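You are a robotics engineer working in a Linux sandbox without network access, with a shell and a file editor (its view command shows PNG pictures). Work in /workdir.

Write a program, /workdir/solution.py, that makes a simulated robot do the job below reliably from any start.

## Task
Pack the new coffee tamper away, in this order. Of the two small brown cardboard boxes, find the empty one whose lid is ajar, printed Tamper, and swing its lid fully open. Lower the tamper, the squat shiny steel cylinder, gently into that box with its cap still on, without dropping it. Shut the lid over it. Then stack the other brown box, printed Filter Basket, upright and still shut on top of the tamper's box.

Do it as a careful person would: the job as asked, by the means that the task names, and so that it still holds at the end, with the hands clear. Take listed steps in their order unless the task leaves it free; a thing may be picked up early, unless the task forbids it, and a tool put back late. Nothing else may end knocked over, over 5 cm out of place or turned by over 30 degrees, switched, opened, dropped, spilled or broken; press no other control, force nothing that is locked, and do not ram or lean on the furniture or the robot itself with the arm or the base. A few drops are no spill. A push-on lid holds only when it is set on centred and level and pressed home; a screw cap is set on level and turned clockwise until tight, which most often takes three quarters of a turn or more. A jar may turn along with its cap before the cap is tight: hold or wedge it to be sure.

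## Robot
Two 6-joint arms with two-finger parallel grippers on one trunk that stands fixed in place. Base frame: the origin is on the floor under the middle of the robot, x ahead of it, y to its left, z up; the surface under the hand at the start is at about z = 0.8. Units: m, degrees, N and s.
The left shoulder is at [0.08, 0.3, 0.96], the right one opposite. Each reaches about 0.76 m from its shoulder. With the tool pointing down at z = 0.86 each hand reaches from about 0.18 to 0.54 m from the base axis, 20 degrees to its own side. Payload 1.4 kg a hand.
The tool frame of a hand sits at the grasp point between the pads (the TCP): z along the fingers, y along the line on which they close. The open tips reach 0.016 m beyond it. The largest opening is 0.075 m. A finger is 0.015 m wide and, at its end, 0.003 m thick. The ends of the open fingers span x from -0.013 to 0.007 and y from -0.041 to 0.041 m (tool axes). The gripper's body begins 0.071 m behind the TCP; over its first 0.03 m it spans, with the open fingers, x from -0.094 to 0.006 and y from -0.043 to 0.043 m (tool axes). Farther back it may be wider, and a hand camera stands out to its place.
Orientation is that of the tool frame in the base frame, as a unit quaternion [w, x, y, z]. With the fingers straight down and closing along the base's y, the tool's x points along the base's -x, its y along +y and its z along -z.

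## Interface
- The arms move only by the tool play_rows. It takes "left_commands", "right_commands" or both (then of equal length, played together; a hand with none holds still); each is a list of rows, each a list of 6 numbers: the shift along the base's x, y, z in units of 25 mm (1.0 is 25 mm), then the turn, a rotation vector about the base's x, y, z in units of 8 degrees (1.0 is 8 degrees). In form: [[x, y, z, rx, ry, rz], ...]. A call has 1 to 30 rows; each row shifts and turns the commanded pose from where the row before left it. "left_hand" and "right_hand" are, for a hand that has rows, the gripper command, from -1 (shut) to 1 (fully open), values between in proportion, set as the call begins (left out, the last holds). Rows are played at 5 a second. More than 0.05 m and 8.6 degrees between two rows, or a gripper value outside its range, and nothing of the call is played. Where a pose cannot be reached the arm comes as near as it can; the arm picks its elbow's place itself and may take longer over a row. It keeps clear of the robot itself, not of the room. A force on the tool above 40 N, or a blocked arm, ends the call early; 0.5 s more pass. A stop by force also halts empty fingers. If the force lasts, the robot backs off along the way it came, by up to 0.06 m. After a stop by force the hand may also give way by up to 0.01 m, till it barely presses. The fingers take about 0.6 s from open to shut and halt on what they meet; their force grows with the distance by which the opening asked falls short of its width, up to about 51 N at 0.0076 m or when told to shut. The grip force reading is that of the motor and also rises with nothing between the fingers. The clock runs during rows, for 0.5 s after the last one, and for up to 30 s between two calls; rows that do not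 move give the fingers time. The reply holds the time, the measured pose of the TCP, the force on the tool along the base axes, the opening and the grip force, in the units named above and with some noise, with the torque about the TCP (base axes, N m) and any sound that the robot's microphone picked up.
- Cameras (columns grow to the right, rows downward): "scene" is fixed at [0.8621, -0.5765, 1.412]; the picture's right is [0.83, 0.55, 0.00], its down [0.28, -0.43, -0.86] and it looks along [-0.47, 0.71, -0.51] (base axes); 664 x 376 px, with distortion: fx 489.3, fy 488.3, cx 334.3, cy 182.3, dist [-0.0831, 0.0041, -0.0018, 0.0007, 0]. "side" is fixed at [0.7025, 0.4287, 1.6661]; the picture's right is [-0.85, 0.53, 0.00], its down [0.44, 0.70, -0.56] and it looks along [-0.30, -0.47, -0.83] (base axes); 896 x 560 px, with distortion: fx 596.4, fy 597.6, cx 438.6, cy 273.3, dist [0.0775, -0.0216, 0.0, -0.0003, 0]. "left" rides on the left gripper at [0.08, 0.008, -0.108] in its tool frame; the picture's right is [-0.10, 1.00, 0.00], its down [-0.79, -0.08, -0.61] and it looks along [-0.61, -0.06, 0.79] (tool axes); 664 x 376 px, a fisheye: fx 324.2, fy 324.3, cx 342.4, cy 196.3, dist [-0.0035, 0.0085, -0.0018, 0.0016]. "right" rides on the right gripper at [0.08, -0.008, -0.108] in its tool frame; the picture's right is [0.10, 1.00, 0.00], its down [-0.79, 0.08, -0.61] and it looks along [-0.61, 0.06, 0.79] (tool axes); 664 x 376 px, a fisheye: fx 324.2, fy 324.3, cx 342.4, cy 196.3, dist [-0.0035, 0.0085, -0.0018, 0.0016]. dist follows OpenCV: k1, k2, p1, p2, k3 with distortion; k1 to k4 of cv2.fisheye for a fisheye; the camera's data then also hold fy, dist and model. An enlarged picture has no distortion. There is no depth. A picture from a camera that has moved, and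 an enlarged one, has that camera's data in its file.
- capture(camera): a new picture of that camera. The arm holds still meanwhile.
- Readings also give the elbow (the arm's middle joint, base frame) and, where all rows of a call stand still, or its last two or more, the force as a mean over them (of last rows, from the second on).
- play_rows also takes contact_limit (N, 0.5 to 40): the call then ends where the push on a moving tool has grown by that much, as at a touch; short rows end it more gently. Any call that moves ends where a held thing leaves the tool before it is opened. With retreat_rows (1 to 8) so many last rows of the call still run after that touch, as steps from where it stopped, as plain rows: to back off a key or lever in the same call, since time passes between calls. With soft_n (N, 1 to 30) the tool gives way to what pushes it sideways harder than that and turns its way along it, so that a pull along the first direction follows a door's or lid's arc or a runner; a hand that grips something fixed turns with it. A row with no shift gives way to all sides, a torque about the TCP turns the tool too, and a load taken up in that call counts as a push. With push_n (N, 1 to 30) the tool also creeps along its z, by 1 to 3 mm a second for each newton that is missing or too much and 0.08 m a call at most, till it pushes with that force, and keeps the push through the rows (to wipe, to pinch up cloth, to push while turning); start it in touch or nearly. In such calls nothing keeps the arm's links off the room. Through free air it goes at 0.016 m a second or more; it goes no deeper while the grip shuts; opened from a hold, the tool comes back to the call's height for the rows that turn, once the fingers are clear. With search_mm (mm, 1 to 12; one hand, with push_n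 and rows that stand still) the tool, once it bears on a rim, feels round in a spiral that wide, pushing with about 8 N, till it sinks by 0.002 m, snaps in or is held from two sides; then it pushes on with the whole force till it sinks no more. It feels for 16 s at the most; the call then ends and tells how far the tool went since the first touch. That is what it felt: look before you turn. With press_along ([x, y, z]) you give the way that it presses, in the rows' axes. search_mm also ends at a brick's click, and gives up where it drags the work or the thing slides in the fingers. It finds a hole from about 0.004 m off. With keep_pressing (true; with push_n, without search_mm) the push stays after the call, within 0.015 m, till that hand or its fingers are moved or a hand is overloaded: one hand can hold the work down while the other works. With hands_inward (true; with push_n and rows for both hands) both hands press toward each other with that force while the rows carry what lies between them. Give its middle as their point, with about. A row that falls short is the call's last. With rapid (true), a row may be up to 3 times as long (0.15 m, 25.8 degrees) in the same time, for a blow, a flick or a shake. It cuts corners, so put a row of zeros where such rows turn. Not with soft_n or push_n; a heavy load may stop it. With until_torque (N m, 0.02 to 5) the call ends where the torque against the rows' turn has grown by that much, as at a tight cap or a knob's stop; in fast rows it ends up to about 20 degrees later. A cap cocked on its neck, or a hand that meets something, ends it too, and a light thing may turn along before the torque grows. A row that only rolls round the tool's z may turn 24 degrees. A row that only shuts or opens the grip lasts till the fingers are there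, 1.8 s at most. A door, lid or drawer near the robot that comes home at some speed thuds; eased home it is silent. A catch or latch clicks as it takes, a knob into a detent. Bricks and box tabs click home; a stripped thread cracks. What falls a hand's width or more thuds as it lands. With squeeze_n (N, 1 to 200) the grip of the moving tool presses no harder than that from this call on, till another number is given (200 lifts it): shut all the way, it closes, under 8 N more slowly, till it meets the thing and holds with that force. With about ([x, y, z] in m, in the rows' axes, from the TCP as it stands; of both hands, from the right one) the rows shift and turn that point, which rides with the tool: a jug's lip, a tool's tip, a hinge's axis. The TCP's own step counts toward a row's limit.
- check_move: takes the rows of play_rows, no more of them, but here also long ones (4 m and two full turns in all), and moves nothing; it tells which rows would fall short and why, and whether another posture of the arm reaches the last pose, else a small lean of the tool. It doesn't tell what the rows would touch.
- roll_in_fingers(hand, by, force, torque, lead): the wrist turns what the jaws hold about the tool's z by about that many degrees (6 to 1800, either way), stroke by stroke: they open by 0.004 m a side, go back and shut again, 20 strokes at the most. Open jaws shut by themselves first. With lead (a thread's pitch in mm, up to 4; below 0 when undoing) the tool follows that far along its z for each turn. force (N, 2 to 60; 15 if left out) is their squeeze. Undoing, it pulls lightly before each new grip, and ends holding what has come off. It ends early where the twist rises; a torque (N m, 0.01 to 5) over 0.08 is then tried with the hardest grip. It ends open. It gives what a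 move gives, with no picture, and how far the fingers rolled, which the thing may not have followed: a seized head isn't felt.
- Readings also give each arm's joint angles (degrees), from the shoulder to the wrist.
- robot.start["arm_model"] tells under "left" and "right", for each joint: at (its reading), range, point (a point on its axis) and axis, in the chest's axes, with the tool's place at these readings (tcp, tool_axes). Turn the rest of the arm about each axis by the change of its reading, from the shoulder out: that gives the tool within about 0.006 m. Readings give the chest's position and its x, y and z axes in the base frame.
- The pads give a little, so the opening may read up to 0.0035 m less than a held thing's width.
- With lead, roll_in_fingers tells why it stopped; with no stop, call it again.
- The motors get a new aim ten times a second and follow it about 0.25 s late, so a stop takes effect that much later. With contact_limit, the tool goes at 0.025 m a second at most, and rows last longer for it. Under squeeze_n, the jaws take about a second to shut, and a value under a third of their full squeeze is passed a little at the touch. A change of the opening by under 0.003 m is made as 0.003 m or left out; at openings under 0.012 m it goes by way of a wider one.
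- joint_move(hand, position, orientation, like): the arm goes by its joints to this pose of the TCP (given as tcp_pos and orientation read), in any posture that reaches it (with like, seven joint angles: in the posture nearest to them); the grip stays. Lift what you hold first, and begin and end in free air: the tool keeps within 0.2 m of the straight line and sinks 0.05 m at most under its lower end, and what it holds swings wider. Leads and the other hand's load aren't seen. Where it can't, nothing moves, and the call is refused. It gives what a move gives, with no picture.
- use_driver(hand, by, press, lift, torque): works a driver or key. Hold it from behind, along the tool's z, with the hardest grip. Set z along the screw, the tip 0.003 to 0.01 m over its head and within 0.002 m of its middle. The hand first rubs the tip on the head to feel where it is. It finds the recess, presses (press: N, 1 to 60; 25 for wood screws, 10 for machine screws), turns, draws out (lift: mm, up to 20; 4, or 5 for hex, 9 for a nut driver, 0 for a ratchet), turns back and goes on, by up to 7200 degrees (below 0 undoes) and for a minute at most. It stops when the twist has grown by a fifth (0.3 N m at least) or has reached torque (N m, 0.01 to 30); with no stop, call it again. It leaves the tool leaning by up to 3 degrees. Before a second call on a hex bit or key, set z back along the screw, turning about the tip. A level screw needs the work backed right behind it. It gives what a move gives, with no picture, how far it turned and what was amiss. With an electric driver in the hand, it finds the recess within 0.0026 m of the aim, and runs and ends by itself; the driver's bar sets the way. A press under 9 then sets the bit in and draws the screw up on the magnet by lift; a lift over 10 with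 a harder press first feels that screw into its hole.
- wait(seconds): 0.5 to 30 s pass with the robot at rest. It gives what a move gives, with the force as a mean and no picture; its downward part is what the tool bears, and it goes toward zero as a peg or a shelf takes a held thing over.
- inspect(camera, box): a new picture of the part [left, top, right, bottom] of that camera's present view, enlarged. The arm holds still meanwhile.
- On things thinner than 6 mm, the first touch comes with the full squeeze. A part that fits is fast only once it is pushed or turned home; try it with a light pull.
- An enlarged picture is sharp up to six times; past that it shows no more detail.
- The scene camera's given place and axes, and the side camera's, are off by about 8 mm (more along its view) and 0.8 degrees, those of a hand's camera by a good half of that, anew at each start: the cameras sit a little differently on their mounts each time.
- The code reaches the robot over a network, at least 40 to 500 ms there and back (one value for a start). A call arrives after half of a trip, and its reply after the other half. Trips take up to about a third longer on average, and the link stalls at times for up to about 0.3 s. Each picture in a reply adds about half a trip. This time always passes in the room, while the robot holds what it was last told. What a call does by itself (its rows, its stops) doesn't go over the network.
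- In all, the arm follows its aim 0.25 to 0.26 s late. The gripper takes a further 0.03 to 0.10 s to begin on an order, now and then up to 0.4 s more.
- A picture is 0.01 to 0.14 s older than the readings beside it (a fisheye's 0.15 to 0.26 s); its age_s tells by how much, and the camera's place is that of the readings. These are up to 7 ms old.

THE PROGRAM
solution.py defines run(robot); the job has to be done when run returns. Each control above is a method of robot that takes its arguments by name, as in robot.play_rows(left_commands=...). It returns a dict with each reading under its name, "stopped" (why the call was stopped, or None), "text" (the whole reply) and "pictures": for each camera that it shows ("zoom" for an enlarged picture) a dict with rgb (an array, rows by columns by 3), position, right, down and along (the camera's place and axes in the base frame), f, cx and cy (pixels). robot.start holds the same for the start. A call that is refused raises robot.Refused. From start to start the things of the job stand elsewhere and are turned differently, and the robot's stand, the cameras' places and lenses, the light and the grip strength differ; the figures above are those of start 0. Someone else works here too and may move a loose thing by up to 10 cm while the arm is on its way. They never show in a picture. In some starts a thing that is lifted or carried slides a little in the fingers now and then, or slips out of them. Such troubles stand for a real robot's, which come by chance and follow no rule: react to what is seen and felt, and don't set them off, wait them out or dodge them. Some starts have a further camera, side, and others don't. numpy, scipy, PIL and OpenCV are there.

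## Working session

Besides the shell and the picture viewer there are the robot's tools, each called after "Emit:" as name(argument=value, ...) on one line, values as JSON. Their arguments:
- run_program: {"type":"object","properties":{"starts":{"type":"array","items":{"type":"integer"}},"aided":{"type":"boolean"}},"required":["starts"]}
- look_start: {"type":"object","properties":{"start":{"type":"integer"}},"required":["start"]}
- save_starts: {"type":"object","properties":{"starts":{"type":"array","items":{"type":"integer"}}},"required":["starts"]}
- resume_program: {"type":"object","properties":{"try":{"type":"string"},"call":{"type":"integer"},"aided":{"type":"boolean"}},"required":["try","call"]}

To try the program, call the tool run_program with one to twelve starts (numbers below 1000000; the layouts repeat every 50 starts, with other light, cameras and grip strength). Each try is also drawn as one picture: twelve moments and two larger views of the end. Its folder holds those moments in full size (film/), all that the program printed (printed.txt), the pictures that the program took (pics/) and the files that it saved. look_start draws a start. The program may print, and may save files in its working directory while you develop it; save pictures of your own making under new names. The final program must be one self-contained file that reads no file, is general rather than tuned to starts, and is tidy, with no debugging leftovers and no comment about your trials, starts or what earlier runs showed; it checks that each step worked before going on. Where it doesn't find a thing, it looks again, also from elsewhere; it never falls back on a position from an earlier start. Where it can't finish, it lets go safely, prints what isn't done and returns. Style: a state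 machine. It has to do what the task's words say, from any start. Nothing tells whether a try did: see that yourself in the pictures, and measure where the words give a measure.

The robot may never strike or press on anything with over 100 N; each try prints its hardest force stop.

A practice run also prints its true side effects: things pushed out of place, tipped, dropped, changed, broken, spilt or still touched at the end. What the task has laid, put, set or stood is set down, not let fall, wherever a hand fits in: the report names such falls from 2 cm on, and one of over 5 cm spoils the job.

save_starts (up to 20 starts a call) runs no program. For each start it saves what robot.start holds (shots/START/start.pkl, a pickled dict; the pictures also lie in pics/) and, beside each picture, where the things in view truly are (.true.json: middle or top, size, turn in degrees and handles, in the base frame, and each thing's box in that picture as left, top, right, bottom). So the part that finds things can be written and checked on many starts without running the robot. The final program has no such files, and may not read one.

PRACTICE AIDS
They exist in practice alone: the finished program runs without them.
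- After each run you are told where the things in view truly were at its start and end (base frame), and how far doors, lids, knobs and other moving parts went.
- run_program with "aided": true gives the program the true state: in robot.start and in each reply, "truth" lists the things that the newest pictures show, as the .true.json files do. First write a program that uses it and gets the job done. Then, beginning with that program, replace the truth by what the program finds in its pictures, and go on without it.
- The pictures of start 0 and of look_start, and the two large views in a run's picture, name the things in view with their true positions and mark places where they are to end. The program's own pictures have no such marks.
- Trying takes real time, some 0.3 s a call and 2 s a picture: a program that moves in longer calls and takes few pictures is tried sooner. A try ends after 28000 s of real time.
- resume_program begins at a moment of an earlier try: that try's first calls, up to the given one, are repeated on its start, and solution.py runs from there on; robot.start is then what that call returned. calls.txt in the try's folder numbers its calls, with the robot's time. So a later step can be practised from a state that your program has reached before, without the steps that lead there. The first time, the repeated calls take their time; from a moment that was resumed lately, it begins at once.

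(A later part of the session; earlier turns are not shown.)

```bash
cd /workdir; ls runs/046_start730 | grep -v fit_; ls runs/045_start733 | head -20; for s in 733 749; do echo ==== $s; sed -n '/== STACK/,$p' runs/046_start$s/out.txt | cut -c1-200; done
```

```text
calls.txt
film
film.png
fits.pkl
log.pkl
out.txt
pics
printed.txt
solution.py
table_034.pkl
table_059.pkl
table_130.pkl
table_133.pkl
calls.txt
film
film.png
pics
printed.txt
solution.py
==== 733
== STACK #147
    #148 t300 l n20 [0.502, 0.0677, 0.9543] lag [-0.7  0.6 -0.9] F [-4.6, 3.8, 0.3] op 0.0671 12.8 | B[482, -41, 834]/0 L-0.0 [506, 77, 925]/3
  f59 #149 fit basket box [506.1  68.4 903.6] yaw -12.1 tilt [-0.2 -0.2] lid 0.0 m0.76 s0.76 l0.50 v0.68 ERR [-0.1 -7.8 10.6] y4.9 l0.0
  f60 #149 fit tamper box [495.3 -58.4 815.8] yaw -8.0 tilt [-2.9  3. ] lid -0.1 m0.79 s0.79 l0.78 v0.89 ERR [ 6.2 -9.8  9.8] y4.0 l-0.1
    #150 t304 l n14 [0.4833, -0.0504, 0.9532] lag [ 1.  -1.2 -0.7] F [-3.8, 4.6, -1.3] op 0.0671 13.4 | B[482, -41, 834]/0 L-0.0 [490, -39, 921]/1
  f61 #151 fit basket box [489.5 -51.9 903.5] yaw -8.5 tilt [-2.6  3.2] lid 0.0 m0.78 s0.78 l0.50 v0.68 ERR [ -2.8 -10.1  14.3] y4.5 l0.0
    #152 t306 l n3 [0.4844, -0.0537, 0.9444] lag [-0.1  1.5 -2.7] F [-0.2, 1.3, 1.3] op 0.0671 13.2 | B[482, -41, 834]/0 L-0.0 [492, -43, 913]/2
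    #153 t307 l n3 [0.4834, -0.0526, 0.9379] lag [ 1.4 -0.2  4.3] F [-1.6, 4.0, -0.4] op 0.0671 13.5 | B[482, -41, 834]/0 L-0.0 [491, -41, 906]/2
    #154 t309 l n3 [0.4833, -0.0512, 0.9387] lag [ 0.5 -0.9  2.5] F [1.7, -0.2, -2.6] op 0.0671 13.6 | B[482, -41, 834]/0 L-0.0 [490, -41, 906]/2
    #155 t310 l n3 [0.4848, -0.0515, 0.9414] lag [-0.7 -0.5 -0.1] F [2.5, -2.2, -1.9] op 0.0671 12.4 | B[482, -41, 834]/0 L-0.0 [491, -41, 909]/2
    #156 t311 l n2 [0.4866, -0.0533, 0.9396] lag [-2.3  1.1 -2.9] F [1.8, -1.9, 0.7] op 0.0671 12.9 | B[482, -41, 834]/0 L-0.0 [492, -45, 908]/2
    #157 t313 l n7 [0.4857, -0.0525, 0.9375] lag [-1.4  0.3 -3.3] F [0.2, 0.1, 1.1] op 0.0671 13.2 | B[482, -41, 834]/0 L-0.0 [491, -44, 905]/1
    #158 t315 l n7 [0.4855, -0.0524, 0.9357] lag [-1.2  0.2 -4. ] F [-1.3, 0.6, -0.1] op 0.0671 12.9 | B[482, -41, 834]/0 L-0.0 [491, -44, 904]/1
    #159 t317 l n7 [0.4861, -0.0531, 0.9355] lag [-1.8  0.9 -6.3] F [-0.3, -0.2, 0.9] op 0.0671 13.4 | B[482, -41, 834]/0 L-0.0 [492, -44, 904]/1
    #160 t320 l n7 [0.4856, -0.053, 0.9363] lag [ 0.5 -0.1 -0.8] F [-3.1, 2.8, -1.0] op 0.0671 12.7 | B[482, -41, 834]/0 L-0.0 [491, -44, 905]/1
    #161 t321 l n4 [0.4854, -0.0525, 0.9364] lag [ 0.7 -0.6 -0.9] F [-4.1, 4.2, -0.5] op 0.0751 0.3 | B[482, -41, 834]/0 L-0.0 [490, -43, 901]/0
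== LEAVE_SHUT #161
    #162 t324 l n12 [0.4375, -0.046, 0.9395] lag [-1.5  1.  -3.1] F [2.6, -4.4, 0.8] op 0.0751 0.0 | B[482, -41, 834]/0 L-0.0 [490, -43, 901]/0
    #163 t326 l n7 [0.3985, -0.0369, 0.9875] lag [-0.9 -0.5 -1.2] F [2.9, -3.0, 0.3] op 0.0751 0.1 | B[482, -41, 834]/0 L-0.0 [490, -43, 901]/0
  f62 #164 fit basket box [490.9 -56.2 888.9] yaw -8.5 tilt [-1.4  4.7] lid 0.8 m0.80 s0.80 l0.84 v1.00 ERR [-1.5 -4.9 16.5] y3.5 l0.8
  f63 #164 fit basket box [493.4 -56.4 888.1] yaw -8.3 tilt [-2.8  4.8] lid 0.0 m0.83 s0.83 l0.50 v1.00 ERR [-1.6 -4.8 13.3] y3.7 l0.0
  f64 #164 fit basket box [493.4 -56.4 888.1] yaw -8.3 tilt [-2.8  4.8] lid 0.0 m0.83 s0.83 l0.50 v1.00 ERR [-1.6 -4.8 13.3] y3.7 l0.0
== CHECK #164
    #165 t334 l n24 [0.2323, 0.4178, 0.9907] lag [ 1.   0.9 -0.7] F [2.5, -0.3, 1.0] op 0.0751 0.1 | B[482, -41, 834]/0 L-0.0 [490, -43, 901]/0
  f65 #167 fit basket box [482.7 -33.3 867.2] yaw -12.5 tilt [-0.3  0. ] lid 0.0 m0.80 s0.80 l0.50 v1.00 ERR [-7.7  9.7 -1.8] y-0.5 l0.0
The tamper is packed, its box is shut, and the basket box stands on it.
cpu 40 mounts [[1.7, -0.1, -8.8, 3.4, 2.2, 2.0], [1.1, -1.9, -2.0, -0.3, -2.2, 3.6]]
==== 749
== STACK #152
    #153 t310 l n24 [0.5921, 0.0933, 0.9439] lag [-1.3  0.6  0.9] F [-6.3, 1.8, -1.9] op 0.0672 9.4 | B[536, -6, 834]/0 L-0.0 [591, 96, 929]/3
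  f55 #154 fit basket box [596.2  90.3 895. ] yaw -50.8 tilt [ 0.4 -1.1] lid 0.0 m0.85 s0.85 l0.50 v0.76 ERR [ 5.6 -6.6 -1.9] y0.2 l0.0
  f56 #154 fit tamper box [546.3  -9.1 792.2] yaw -50.6 tilt [-2.6 -1.6] lid -0.5 m0.84 s0.84 l0.87 v0.71 ERR [ 3.5 -7.3 -2.6] y-0.6 l-0.5
    #155 t314 l n13 [0.5351, -0.0097, 0.9409] lag [-0.1  0.2 -2.7] F [5.4, -1.9, -0.4] op 0.0672 9.7 | B[536, -6, 834]/0 L-0.0 [535, -6, 922]/1
  f57 #156 fit basket box [541.6 -11.8 891.2] yaw -50.6 tilt [-1.4 -2.3] lid 0.0 m0.89 s0.89 l0.50 v0.76 ERR [ 5.3 -7.8  1.1] y1.4 l0.0
    #157 t316 l n4 [0.535, -0.0098, 0.9292] lag [-0.7  0.6 -0. ] F [1.3, -0.2, -0.5] op 0.0672 9.5 | B[536, -6, 834]/0 L-0.0 [535, -6, 911]/3
    #158 t318 l n3 [0.5346, -0.0095, 0.9246] lag [-0.3  0.3 -0.4] F [0.7, 0.8, 1.6] op 0.0672 9.5 | B[536, -6, 834]/0 L-0.0 [535, -6, 907]/3
    #159 t320 l n7 [0.533, -0.0088, 0.9201] lag [ 1.3 -0.4  1.6] F [-0.3, 1.7, 0.6] op 0.0672 9.3 | B[536, -6, 834]/0 L-0.0 [533, -5, 903]/2
    #160 t322 l n7 [0.5338, -0.0095, 0.9204] lag [ 0.5  0.3 -1.2] F [0.3, -0.1, 3.4] op 0.0672 9.1 | B[536, -6, 834]/0 L-0.0 [534, -6, 903]/3
    #161 t324 l n7 [0.5343, -0.01, 0.9204] lag [-0.   0.8 -3.7] F [1.4, 0.6, 3.9] op 0.0672 9.5 | B[536, -7, 834]/0 L-0.0 [535, -6, 903]/3
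    #162 t327 l n7 [0.5347, -0.0103, 0.9203] lag [-0.4  1.1 -6.1] F [-0.6, 0.3, 3.5] op 0.0672 9.2 | B[537, -7, 834]/0 L-0.0 [535, -7, 903]/3
    #163 t329 l n7 [0.5341, -0.01, 0.9209] lag [ 0.6 -0.3 -0.6] F [0.1, 1.1, -1.9] op 0.0672 9.6 | B[537, -7, 834]/0 L-0.0 [534, -6, 903]/2
    #164 t331 l n4 [0.534, -0.0101, 0.9211] lag [ 0.7 -0.2 -0.8] F [1.2, 0.4, -0.9] op 0.075 0.0 | B[537, -7, 834]/0 L-0.0 [535, -7, 901]/0
== LEAVE_SHUT #164
    #165 t334 l n12 [0.5031, 0.0282, 0.9189] lag [-0.3  0.7  2.2] F [3.9, -2.2, -0.4] op 0.075 0.0 | B[537, -7, 834]/0 L-0.0 [533, -7, 901]/0
    #166 t336 l n7 [0.4747, 0.0627, 0.9623] lag [-0.8 -0.4 -1.6] F [5.6, -2.4, -0.3] op 0.075 0.0 | B[537, -7, 834]/0 L-0.0 [533, -7, 901]/0
  f58 #167 fit basket box [541.3  -4.7 869.4] yaw -50.3 tilt [-0.3 -4.9] lid 3.3 m0.76 s0.76 l0.72 v1.00 ERR [ 7.9 -5.5  6.2] y-0.3 l3.3
  f59 #167 fit basket box [542.6  -6.6 870.4] yaw -50.3 tilt [-2.6 -1.9] lid 0.0 m0.80 s0.80 l0.50 v1.00 ERR [ 5.5 -2.6  0.8] y-0.3 l0.0
  f60 #167 fit basket box [542.6  -6.6 870.4] yaw -50.3 tilt [-2.6 -1.9] lid 0.0 m0.80 s0.80 l0.50 v1.00 ERR [ 5.5 -2.6  0.8] y-0.3 l0.0
== CHECK #167
    #168 t343 l n21 [0.2309, 0.4187, 0.9905] lag [ 2.2 -0.2 -0.5] F [0.8, 0.7, 1.1] op 0.075 0.0 | B[537, -7, 834]/0 L-0.0 [533, -7, 901]/0
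  f61 #170 fit basket box [532.6  -3.5 871.1] yaw -48.0 tilt [-1.4  1.6] lid 0.0 m0.82 s0.82 l0.50 v1.00 ERR [-2.   5.1  2.1] y2.0 l0.0
The tamper is packed, its box is shut, and the basket box stands on it.
cpu 37 mounts [[-0.4, 0.5, -6.9, 3.6, 2.1, -0.8], [4.8, 1.8, 5.5, -4.8, -1.5, -7.2]]
```

```bash
cd /workdir; cat src/head.py src/arm.py
```

```text
"""Packs a coffee tamper into its box, shuts the box, and stacks the filter basket's box on top.

The things are found by fitting models of their edges to the pictures: first those of the fixed cameras, then, close
by, those of the camera on the hand that works on them, so that the arm's own errors drop out. A finger swings the lid
round its hinge. What can't be brought to the box in one grasp is first stood on a free place nearer by. Job is the
state machine; a step that fails its check leads back to a new survey of the table.
"""
import copy
import itertools
import math
from contextlib import suppress
from enum import Enum, auto
from functools import cached_property, lru_cache, partial

import cv2
import numpy as np
from scipy.spatial.transform import Rotation as Rot

TABLE_Z = 0.80
UP = np.array([0.0, 0.0, 1.0])
CELL = 0.005
GRID = np.stack(np.meshgrid(np.arange(0.15, 0.95, CELL), np.arange(-0.6, 0.6, CELL), TABLE_Z, indexing="ij"),
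                -1)[:, :, 0]      # points all over the table top
WORK_AREA = (abs(GRID[..., 0] - 0.56) < 0.32) & (abs(GRID[..., 1]) < 0.46)


def unit(v):
    v = np.asarray(v, float)
    return v / np.linalg.norm(v, axis=-1, keepdims=True)


def rotvec(v):
    return cv2.Rodrigues(np.asarray(v, float))[0]


def about_z(angle):
    return rotvec(angle * UP)


def wrap(angle, period=2 * np.pi):
    return (angle + period / 2) % period - period / 2


def turn_between(R0, R1):
    return Rot.from_matrix(R1 @ R0.T).as_rotvec()


def block_points(low, high, count=3):
    return np.stack(np.meshgrid(*np.linspace(low, high, count).T), -1).reshape(-1, 3)


def disc(radius):
    return cv2.getStructuringElement(cv2.MORPH_ELLIPSE, (2 * radius + 1, 2 * radius + 1))



# ---------------------------------------------------------------- the hand's shape (tool axes, metres)

MAX_OPENING = 0.075
TIP = np.array([-0.001, 0.0, 0.016])
FINGER_OUTLINE = np.array([[-43.4, 1.9, -27.0], [-7.8, 0.4, 15.7], [5.5, 0.2, 16.0], [5.5, 3.0, 16.1],
                           [6.2, 7.4, -11.6], [7.0, 23.7, -52.9]]) / 1000
FINGER_SECTIONS = np.array([[16, -7.8, 5.5, 3.0], [-11.6, -31, 6.2, 11.0], [-27, -44, 6.5, 15.5],
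                            [-53, -85, 7, 24], [-68, -94, 7, 25]]) / 1000     # z, least x, most x, thickness
HAND_BLOCKS = [block_points([-0.094, -0.045, -0.092], [0.006, 0.045, -0.068], 4),
               block_points([-0.072, -0.028, -0.19], [-0.016, 0.028, -0.092]),
               np.linspace([-0.015, 0, -0.12], [0.07, 0, -0.12], 6),
               block_points([0.068, -0.018, -0.132], [0.095, 0.018, -0.104])]    # body, wrist, stalk, camera
LINK_RADIUS = 0.045


def finger_points(opening, side, heights):
    """Points round one finger at the given tool z."""
    low, high, thick = (np.interp(-heights, -FINGER_SECTIONS[:, 0], FINGER_SECTIONS[:, i]) for i in (1, 2, 3))
    return np.array([[x, side * (opening / 2 + y), z] for z, a, b, t in zip(heights, low, high, thick)
                     for x in np.linspace(a, b, 2 + int((b - a) / 0.015)) for y in (0, t)])


@lru_cache(16)
def finger_part(opening, side, part):
    """Points on one of a finger's two convex parts, the first being its end."""
    ends = FINGER_SECTIONS[[0, 2, 3], 0]
    return finger_points(opening, side, np.linspace(ends[part], ends[part + 1], 10))


@lru_cache(64)
def hand_shape(opening):
    """Points on the hand, and the room that each needs."""
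    heights = np.r_[0.016:-0.03:-0.007, -0.04:-0.07:-0.014]
    fingers = np.vstack([finger_points(opening, side, heights) for side in (1, -1)])
    rest = np.vstack(HAND_BLOCKS)
    return np.vstack([fingers, rest]), np.r_[np.where(fingers[:, 2] > -0.03, -0.002, 0.002), np.full(len(rest), 0.008)]


def pointing(heading, tilt):
    """Tool orientation leaning from straight down toward a heading, the fingers closing across it."""
    return about_z(heading) @ rotvec([0, -tilt, 0]) @ np.diag([-1.0, 1, -1])


def drawn_back(pose, by):
    """The tool pose drawn back along the fingers and a little upward."""
    p, R = pose
    return p + min(0.3 * by, 0.01) * UP - by * R[:, 2], R


def raised(pose, by):
    return pose[0] + by * UP, pose[1]


def eased(rows):
    """Fractions of a way, in steps that grow and shrink gently."""
    steps = np.r_[0.3, 0.7, np.ones(rows - 2), 0.7, 0.3] if rows > 2 else np.ones(rows)
    return np.cumsum(steps) / steps.sum()


def straight(start, end, speed):
    """One pose a row along the line between two poses; speed in metres a second."""
    shift, turn = end[0] - start[0], turn_between(start[1], end[1])
    rows = math.ceil(max(np.linalg.norm(shift) / (0.2 * speed), np.linalg.norm(turn) / 0.09, 0.5))
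    return [(start[0] + s * shift, rotvec(s * turn) @ start[1]) for s in eased(rows)]


def paced(path):
    """Joint angles, one set a row, along a path: slower where a joint would start, turn or stop too briskly."""
    steps = abs(np.diff(path, axis=0)).max(1)
    from_end = np.minimum(np.cumsum(steps), np.cumsum(steps[::-1])[::-1]) - steps / 2
    times = np.r_[0, np.cumsum(np.maximum(steps / np.minimum(0.025 + 0.35 * from_end, 0.11), 1))]
    rows = np.linspace(0, times[-1], 1 + math.ceil(times[-1] - 0.2))[1:]
    return np.array([np.interp(rows, times, joint) for joint in path.T]).T


# ---------------------------------------------------------------- arms

class Setback(Exception):
    """A step did not go as it should."""


class Kinematics:
    """Forward and inverse kinematics from the robot's own arm model."""

    def __init__(self, model, chest):
        used = [i for i, axis in enumerate(model["axis"]) if np.linalg.norm(axis) > 0.5]
        self.rest = np.radians(model["at"])[used]
        self.limits = np.radians(model["range"])[used].T
        self.points = np.array(model["point"])[used] + chest
        self.axes = unit(np.array(model["axis"])[used])
        self.tcp = np.array(model["tcp"]) + chest
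        self.tool = Rot.from_matrix(np.array(model["tool_axes"]).T).as_matrix()
        P, A = self.points, self.axes
        wrist = P[5] + A[5] * ((P[4] - P[5]) @ A[5])
        self.base = P[0]
        self.wrist = (wrist - self.tcp) @ self.tool
        self.shoulder = np.hypot(*(P[1] - P[0])[:2]), P[1, 2]
        self.links = [np.linalg.norm(d) for d in (P[2] - P[1], P[3] - P[2], wrist - P[3])]
        self.zero = self._angles(self.tcp, self.tool)[0]
        self.signs = np.array([np.sign((self._angles(*self.forward(self.rest + 0.05 * e)[:2])[0] - self.zero) @ e)
                               for e in np.eye(6)])

    def forward(self, q):
        """Tool position and orientation, and a point on each joint's axis with its direction."""
        R, t, points, axes = np.eye(3), np.zeros(3), [], []
        for axis, point, angle in zip(self.axes, self.points, q - self.rest):
            points.append(R @ point + t)
            axes.append(R @ axis)
            turn = rotvec(axis * angle)
            t, R = t + R @ (point - turn @ point), R @ turn
        return R @ self.tcp + t, R @ self.tool, np.array(points), np.array(axes)

    def _angles(self, p, R):
        upper, fore, drop = self.links
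        x, y, z = p + R @ self.wrist - [self.base[0], self.base[1], self.shoulder[1]]
        heading = math.atan2(y, x)
        out = np.array([math.cos(heading), math.sin(heading), 0])
        across = np.array([-out[1], out[0], 0])
        pitch = math.atan2(R[2, 2], R[:, 2] @ out)
        r, z = math.hypot(x, y) - self.shoulder[0] - drop * math.cos(pitch), z - drop * math.sin(pitch)
        spare = upper + fore - math.hypot(r, z)
        span = upper + fore - max(spare, 0.003)
        bend = math.acos(max((span ** 2 - upper ** 2 - fore ** 2) / (2 * upper * fore), -1))
        lift = math.atan2(z, r) + math.atan2(fore * math.sin(bend), upper + fore * math.cos(bend))
        swing = math.asin(min(max(R[:, 2] @ across, -1), 1))
        roll = math.atan2(R[:, 0] @ across, R[:, 1] @ across)
        return np.array([heading, lift, bend, wrap(pitch - lift + bend), swing, roll]), spare

    def spare(self, p, R):
        """How much farther the arm could stretch."""
        return self._angles(p, R)[1]

    def inverse(self, p, R):
        """The nearest joint angles, and the room left to the limits (radians; below 0 is out of reach)."""
        angles, spare = self._angles(p, R)
        q = self.rest + self.signs * wrap(angles - self.zero)
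        room = min((q - self.limits[0]).min(), (self.limits[1] - q).min(), (spare - 0.003) * 10)
        return np.clip(q, self.limits[0] + 0.02, self.limits[1] - 0.02), room


class Arm:
    """One arm with its hand and camera. Its commands make up for the joints' give and friction."""

    STIFFNESS = np.array([80.0, 80, 80, 10, 10, 10])
    FRICTION = np.radians([0.2, 0.14, 0.28, 0.27, 0.23, 0.23])
    FRICTION_PER_METRE = np.radians([0, 1.1, 0, 0, 0, 0])      # of reach: the shoulder bears the arm's weight
    SCATTER = np.radians([0.07, 0.08, 0.16, 0.16, 0.12, 0.1])

    def __init__(self, robot, side, readings):
        self.robot, self.side, self.readings = robot, side, readings
        self.kin = Kinematics(readings["arm_model"][side], np.array(readings["chest position"]))
        self.mount, self.mount_support, self.last_look = np.zeros(6), 0.0, None
        self.load, self.drag, self.target = 0.0, np.zeros(6), self.pose
        self.outward = np.sign(self.kin.base[1])
        self.rest = self.lookout(0.6, 0.21, 0.99, 25)
        self.neighbour = drawn_back(self.rest, 0.06)[0] * [1, -1, 1]      # the middle of the other hand at its rest

    def lookout(self, heading, distance, z, tilt):
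        """A tool pose high over the table; the heading counts away from the other arm, the tilt is in degrees."""
        R = about_z(heading * self.outward)
        return np.r_[(self.kin.base + distance * R[:, 0])[:2], z], R @ pointing(0, np.radians(tilt))

    def aside(self):
        """The present tool pose, swung away from the middle of the table and drawn in if it is far out."""
        p, R = self.pose
        heading = 0.25 * self.outward
        place = self.kin.base + min(self.distance_to(p), 0.48) * about_z(heading)[:, 0]
        return np.r_[place[:2], p[2]], about_z(heading - self.heading_to(p)) @ R

    @property
    def resting(self):
        return np.linalg.norm(self.pose[0] - self.rest[0]) < 0.03

    @property
    def pose(self):
        orientation = np.roll(self.readings[f"{self.side}_orientation"], -1)
        return np.array(self.readings[f"{self.side}_tcp_pos"]), Rot.from_quat(orientation).as_matrix()

    @property
    def opening(self):
        return self.readings[f"{self.side}_opening"]

    @property
    def lag(self):
        """From where the tool is to where it was sent."""
        return self.target[0] - self.pose[0]

    def heading_to(self, point):
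        return math.atan2(point[1] - self.kin.base[1], point[0] - self.kin.base[0])

    def distance_to(self, point):
        return np.linalg.norm((point - self.kin.base)[..., :2], axis=-1)

    def joints(self, pose):
        return self.kin.forward(self.kin.inverse(*pose)[0])[2]

    def shape(self, pose, opening):
        """Points on the hand and along the forearm at this pose, and the room that each needs."""
        points, room = hand_shape(round(opening, 3))
        joints = self.joints(pose)
        links = np.vstack([np.linspace(joints[2], joints[3], 6), joints[4]])
        return np.vstack([pose[0] + points @ pose[1].T, links]), np.r_[room, np.full(len(links), LINK_RADIUS)]

    # ---- moving

    def attainable(self, pose):
        """The pose, leaned outward by some degrees if need be: an arm that is quite stretched drops."""
        across = about_z(self.heading_to(pose[0]))[:, 1]
        for lean in np.radians(np.arange(0, 8, 0.25)):
            R = rotvec(-lean * across) @ pose[1]
            if self.kin.spare(pose[0], R) > 0.007:
                break
        return pose[0], R

    def _command(self, q):
        """The pose to command so that the joints come to rest at q."""
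        p, _, points, axes = self.kin.forward(q)
        torque = (axes * np.cross(p - points, self.load * UP)).sum(1)
        friction = self.FRICTION + self.distance_to(p) * self.FRICTION_PER_METRE
        q = np.clip(q + torque / self.STIFFNESS + self.drag * friction, *self.kin.limits)
        return self.kin.forward(q)[:2]

    def play(self, poses, start=None, load=None, opening=None, hold=1, **options):
        """Goes through the poses, one a row, taking up or giving off a load (N) in the first six."""
        poses = [self.attainable(pose) for pose in poses]
        path = np.array([self.kin.inverse(*pose)[0] for pose in [start or self.pose, *poses]])
        (p0, R0), before, rows = self._command(path[0]), path[0], []
        loads = [self.load, self.load if load is None else load]
        for count, q in enumerate(paced(path)):
            self.load = np.interp(count, [-1, 5], loads)
            self.drag = np.clip(self.drag + (q - before) / 0.0015, -1, 1)
            p, R = self._command(q)
            row = np.r_[(p - p0) / 0.025, np.degrees(turn_between(R0, R)) / 8]
            parts = 1 + int(max(np.linalg.norm(row[:3]) / 1.9, np.linalg.norm(row[3:]) / 1.05))
            rows += [(row / parts).tolist()] * parts
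            p0, R0, before, self.target = p, R, q, poses[-1]
        if opening is not None:
            options[f"{self.side}_hand"] = float(np.clip(2 * opening / MAX_OPENING - 1, -1, 1))
        size = 30 - max(hold, 1)
        for first in range(0, len(rows) or 1, size):
            commands = rows[first:first + size] + [[0.0] * 6] * hold
            reply = self.robot.play_rows(**{f"{self.side}_commands": commands}, **options)
            self.readings.update(reply)
            if reply["stopped"]:
                self.load, self.drag, self.target = 0.0, np.zeros(6), self.pose
                raise Setback(f"the {self.side} arm {reply['stopped']}")

    def line(self, pose, speed=0.08, **options):
        self.play(straight(self.pose, pose, speed), **options)

    def trim(self):
        """A small step toward the target by as few joints as will do, as each joint that moves adds scatter."""
        target, q = self.target, self.kin.inverse(*self.pose)[0]
        p, _, points, axes = self.kin.forward(q)
        J, steps = np.cross(axes, p - points).T, []
        for used in itertools.product((0, 1), repeat=6):
            if 1 <= sum(used) <= 3:
                damped = np.vstack([J * used, 0.05 * np.eye(6)])
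                step = used * np.linalg.lstsq(damped, np.r_[self.lag, np.zeros(6)], rcond=None)[0]
                scatter = used * self.SCATTER * np.where(step * self.drag < 0, 1.5, 1) + 0.2 * abs(step)
                miss = np.sum((J @ step - self.lag) ** 2) + np.sum((J * scatter) ** 2)
                steps.append((miss + np.sum((0.1 * step) ** 2), step))
        self.play([self.kin.forward(q + 0.85 * min(steps, key=lambda s: s[0])[1])[:2]], hold=2)
        self.target = target

    def reach(self, pose, speed, tolerance):
        """Goes to the pose and takes up what the joints leave of the way, till the tolerance's length of it is 1."""
        pose = self.attainable(pose)
        if np.linalg.norm(pose[0] - self.pose[0]) > 0.005 or np.linalg.norm(turn_between(self.pose[1], pose[1])) > 0.02:
            self.line(pose, speed)
        self.target, stalls = pose, 0
        for _ in range(6):
            lag = self.lag
            if np.linalg.norm(lag @ tolerance) < 1:
                break
            if stalls > 2 or np.linalg.norm(lag) > 0.022:
                self.relax()
                raise Setback(f"something is in the way of the {self.side} hand")
            self.trim()
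            left = self.lag @ unit(lag)
            stalls = stalls + 1 + (left > 0.006) if left > max(0.7 * np.linalg.norm(lag), 0.0025) else 0

    def touch_down(self, most):
        """Sinks in short steps, by this much at the most, and tells whether something bears the tool."""
        for _ in range(round(most / 0.0025)):
            z = self.pose[0][2]
            self.play(straight(self.target, raised(self.target, -0.0025), 0.006), start=self.target, hold=2)
            if z - self.pose[0][2] < 0.001 and self.lag[2] < -0.0045:
                return True
        return False

    def relax(self, load=None):
        """Stops pressing on whatever keeps the tool from its target."""
        self.play([(self.target[0] - s * self.lag, self.target[1]) for s in eased(4)], start=self.target, load=load)

    def swing(self, pose, speed):
        """Poses from here to a pose along which every joint turns evenly, so all are within reach."""
        q0, q1 = self.kin.inverse(*self.pose)[0], self.kin.inverse(*pose)[0]
        rows = max(np.linalg.norm(pose[0] - self.pose[0]) / (0.2 * speed), abs(q1 - q0).max() / (0.7 * speed), 1)
        return [self.kin.forward(q0 + s * (q1 - q0))[:2] for s in np.r_[0, eased(math.ceil(rows))]]

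    def set_fingers(self, opening, force=200):
        self.play([], opening=opening, hold=7 if opening == 0 else 4, squeeze_n=force)

    # ---- seeing

    def picture(self):
        return self.robot.capture(camera=self.side)["pictures"][self.side]

    def look(self):
        p, R = self.pose
        view = View(self.picture(), self.mount, p)
        for side in (1, -1):
            for top, bottom in zip(FINGER_SECTIONS[:, 0], FINGER_SECTIONS[1:, 0]):
                view.block(p + finger_points(self.opening, side, np.linspace(top, bottom, 3)) @ R.T)
        view.block(p + block_points([-0.094, -0.07, -0.075], [0.007, 0.07, -0.064], 6) @ R.T)
        self.last_look = view, Pose(p, R)
        return view

    def would_show(self, thing, tool, held):
        """The share of a thing's outline that the camera would show at a tool pose, past the held points."""
        (view, then), tool, pose = self.last_look, Pose(*tool), thing.pose.upright()
        P, _, _, visible = thing.model.outline(pose.local(tool.at(then.local(view.p))), pose.lid)
        return view.without([then.at(held)]).shows(view.pixels(then.at(tool.local(pose.at(P[visible]))))).mean()

    def mask(self, view):
        """Marks what this arm hides in another camera's view."""
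        (p, R), joints = self.pose, self.joints(self.pose)
        ball = 0.05 * unit(block_points([-1] * 3, [1] * 3, 4))
        for a, b in zip(joints, joints[1:]):
            view.block(np.vstack([a + ball, b + ball]))
        fingers = [finger_points(self.opening, side, FINGER_SECTIONS[:, 0]) for side in (1, -1)]
        for part in HAND_BLOCKS + fingers:
            view.block(p + part @ R.T, round(0.015 * view.scale(p)))

    def calibrate(self):
        """Finds how the camera really sits on the hand from the open fingers' outline."""
        parts = [segment(*(FINGER_OUTLINE[i:i + 2] + [0, self.opening / 2, 0]) * [1, side, 1], STEP, 0.001, 0.003)
                 for side in (1, -1) for i in range(len(FINGER_OUTLINE) - 1)]
        pic, (p, R) = self.picture(), self.pose
        P, T, kind = map(np.concatenate, zip(*parts))
        P, T, feat = p + P @ R.T, T @ R.T, features(pic["rgb"], 0.8)
        sigma = np.array([0.003, 0.003, 0.006, 0.004, 0.004, 0.005])
        results = [(self.mount_support, self.mount)]
        for shift in block_points([-0.008, -0.008, -0.02], [0.008, 0.008, 0.02], 5):
            x = np.r_[shift, 0, 0, 0]
            for reach in (8, 5, 3, 2):
                uv, n = View(pic, x).normals(P, T)
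                offset, strength = find_edges(feat, uv, n, reach, kind)
                A = np.array([((View(pic, x + 1e-5 * e).pixels(P) - uv) * n).sum(1) / 1e-5 for e in np.eye(6)]).T
                trust, dx = strength / (strength + 0.05), np.zeros(6)
                for _ in range(5):
                    w = 2 * trust / (1 + ((offset - A @ dx) / (0.25 * reach)) ** 2)
                    H = A.T @ (w[:, None] * A) + np.diag(sigma ** -2)
                    dx = np.linalg.solve(H, A.T @ (w * offset) - x / sigma ** 2)
                x = x + dx
            results.append((w.mean() / 2, x))
        self.mount_support, self.mount = max(results, key=lambda r: r[0])
```

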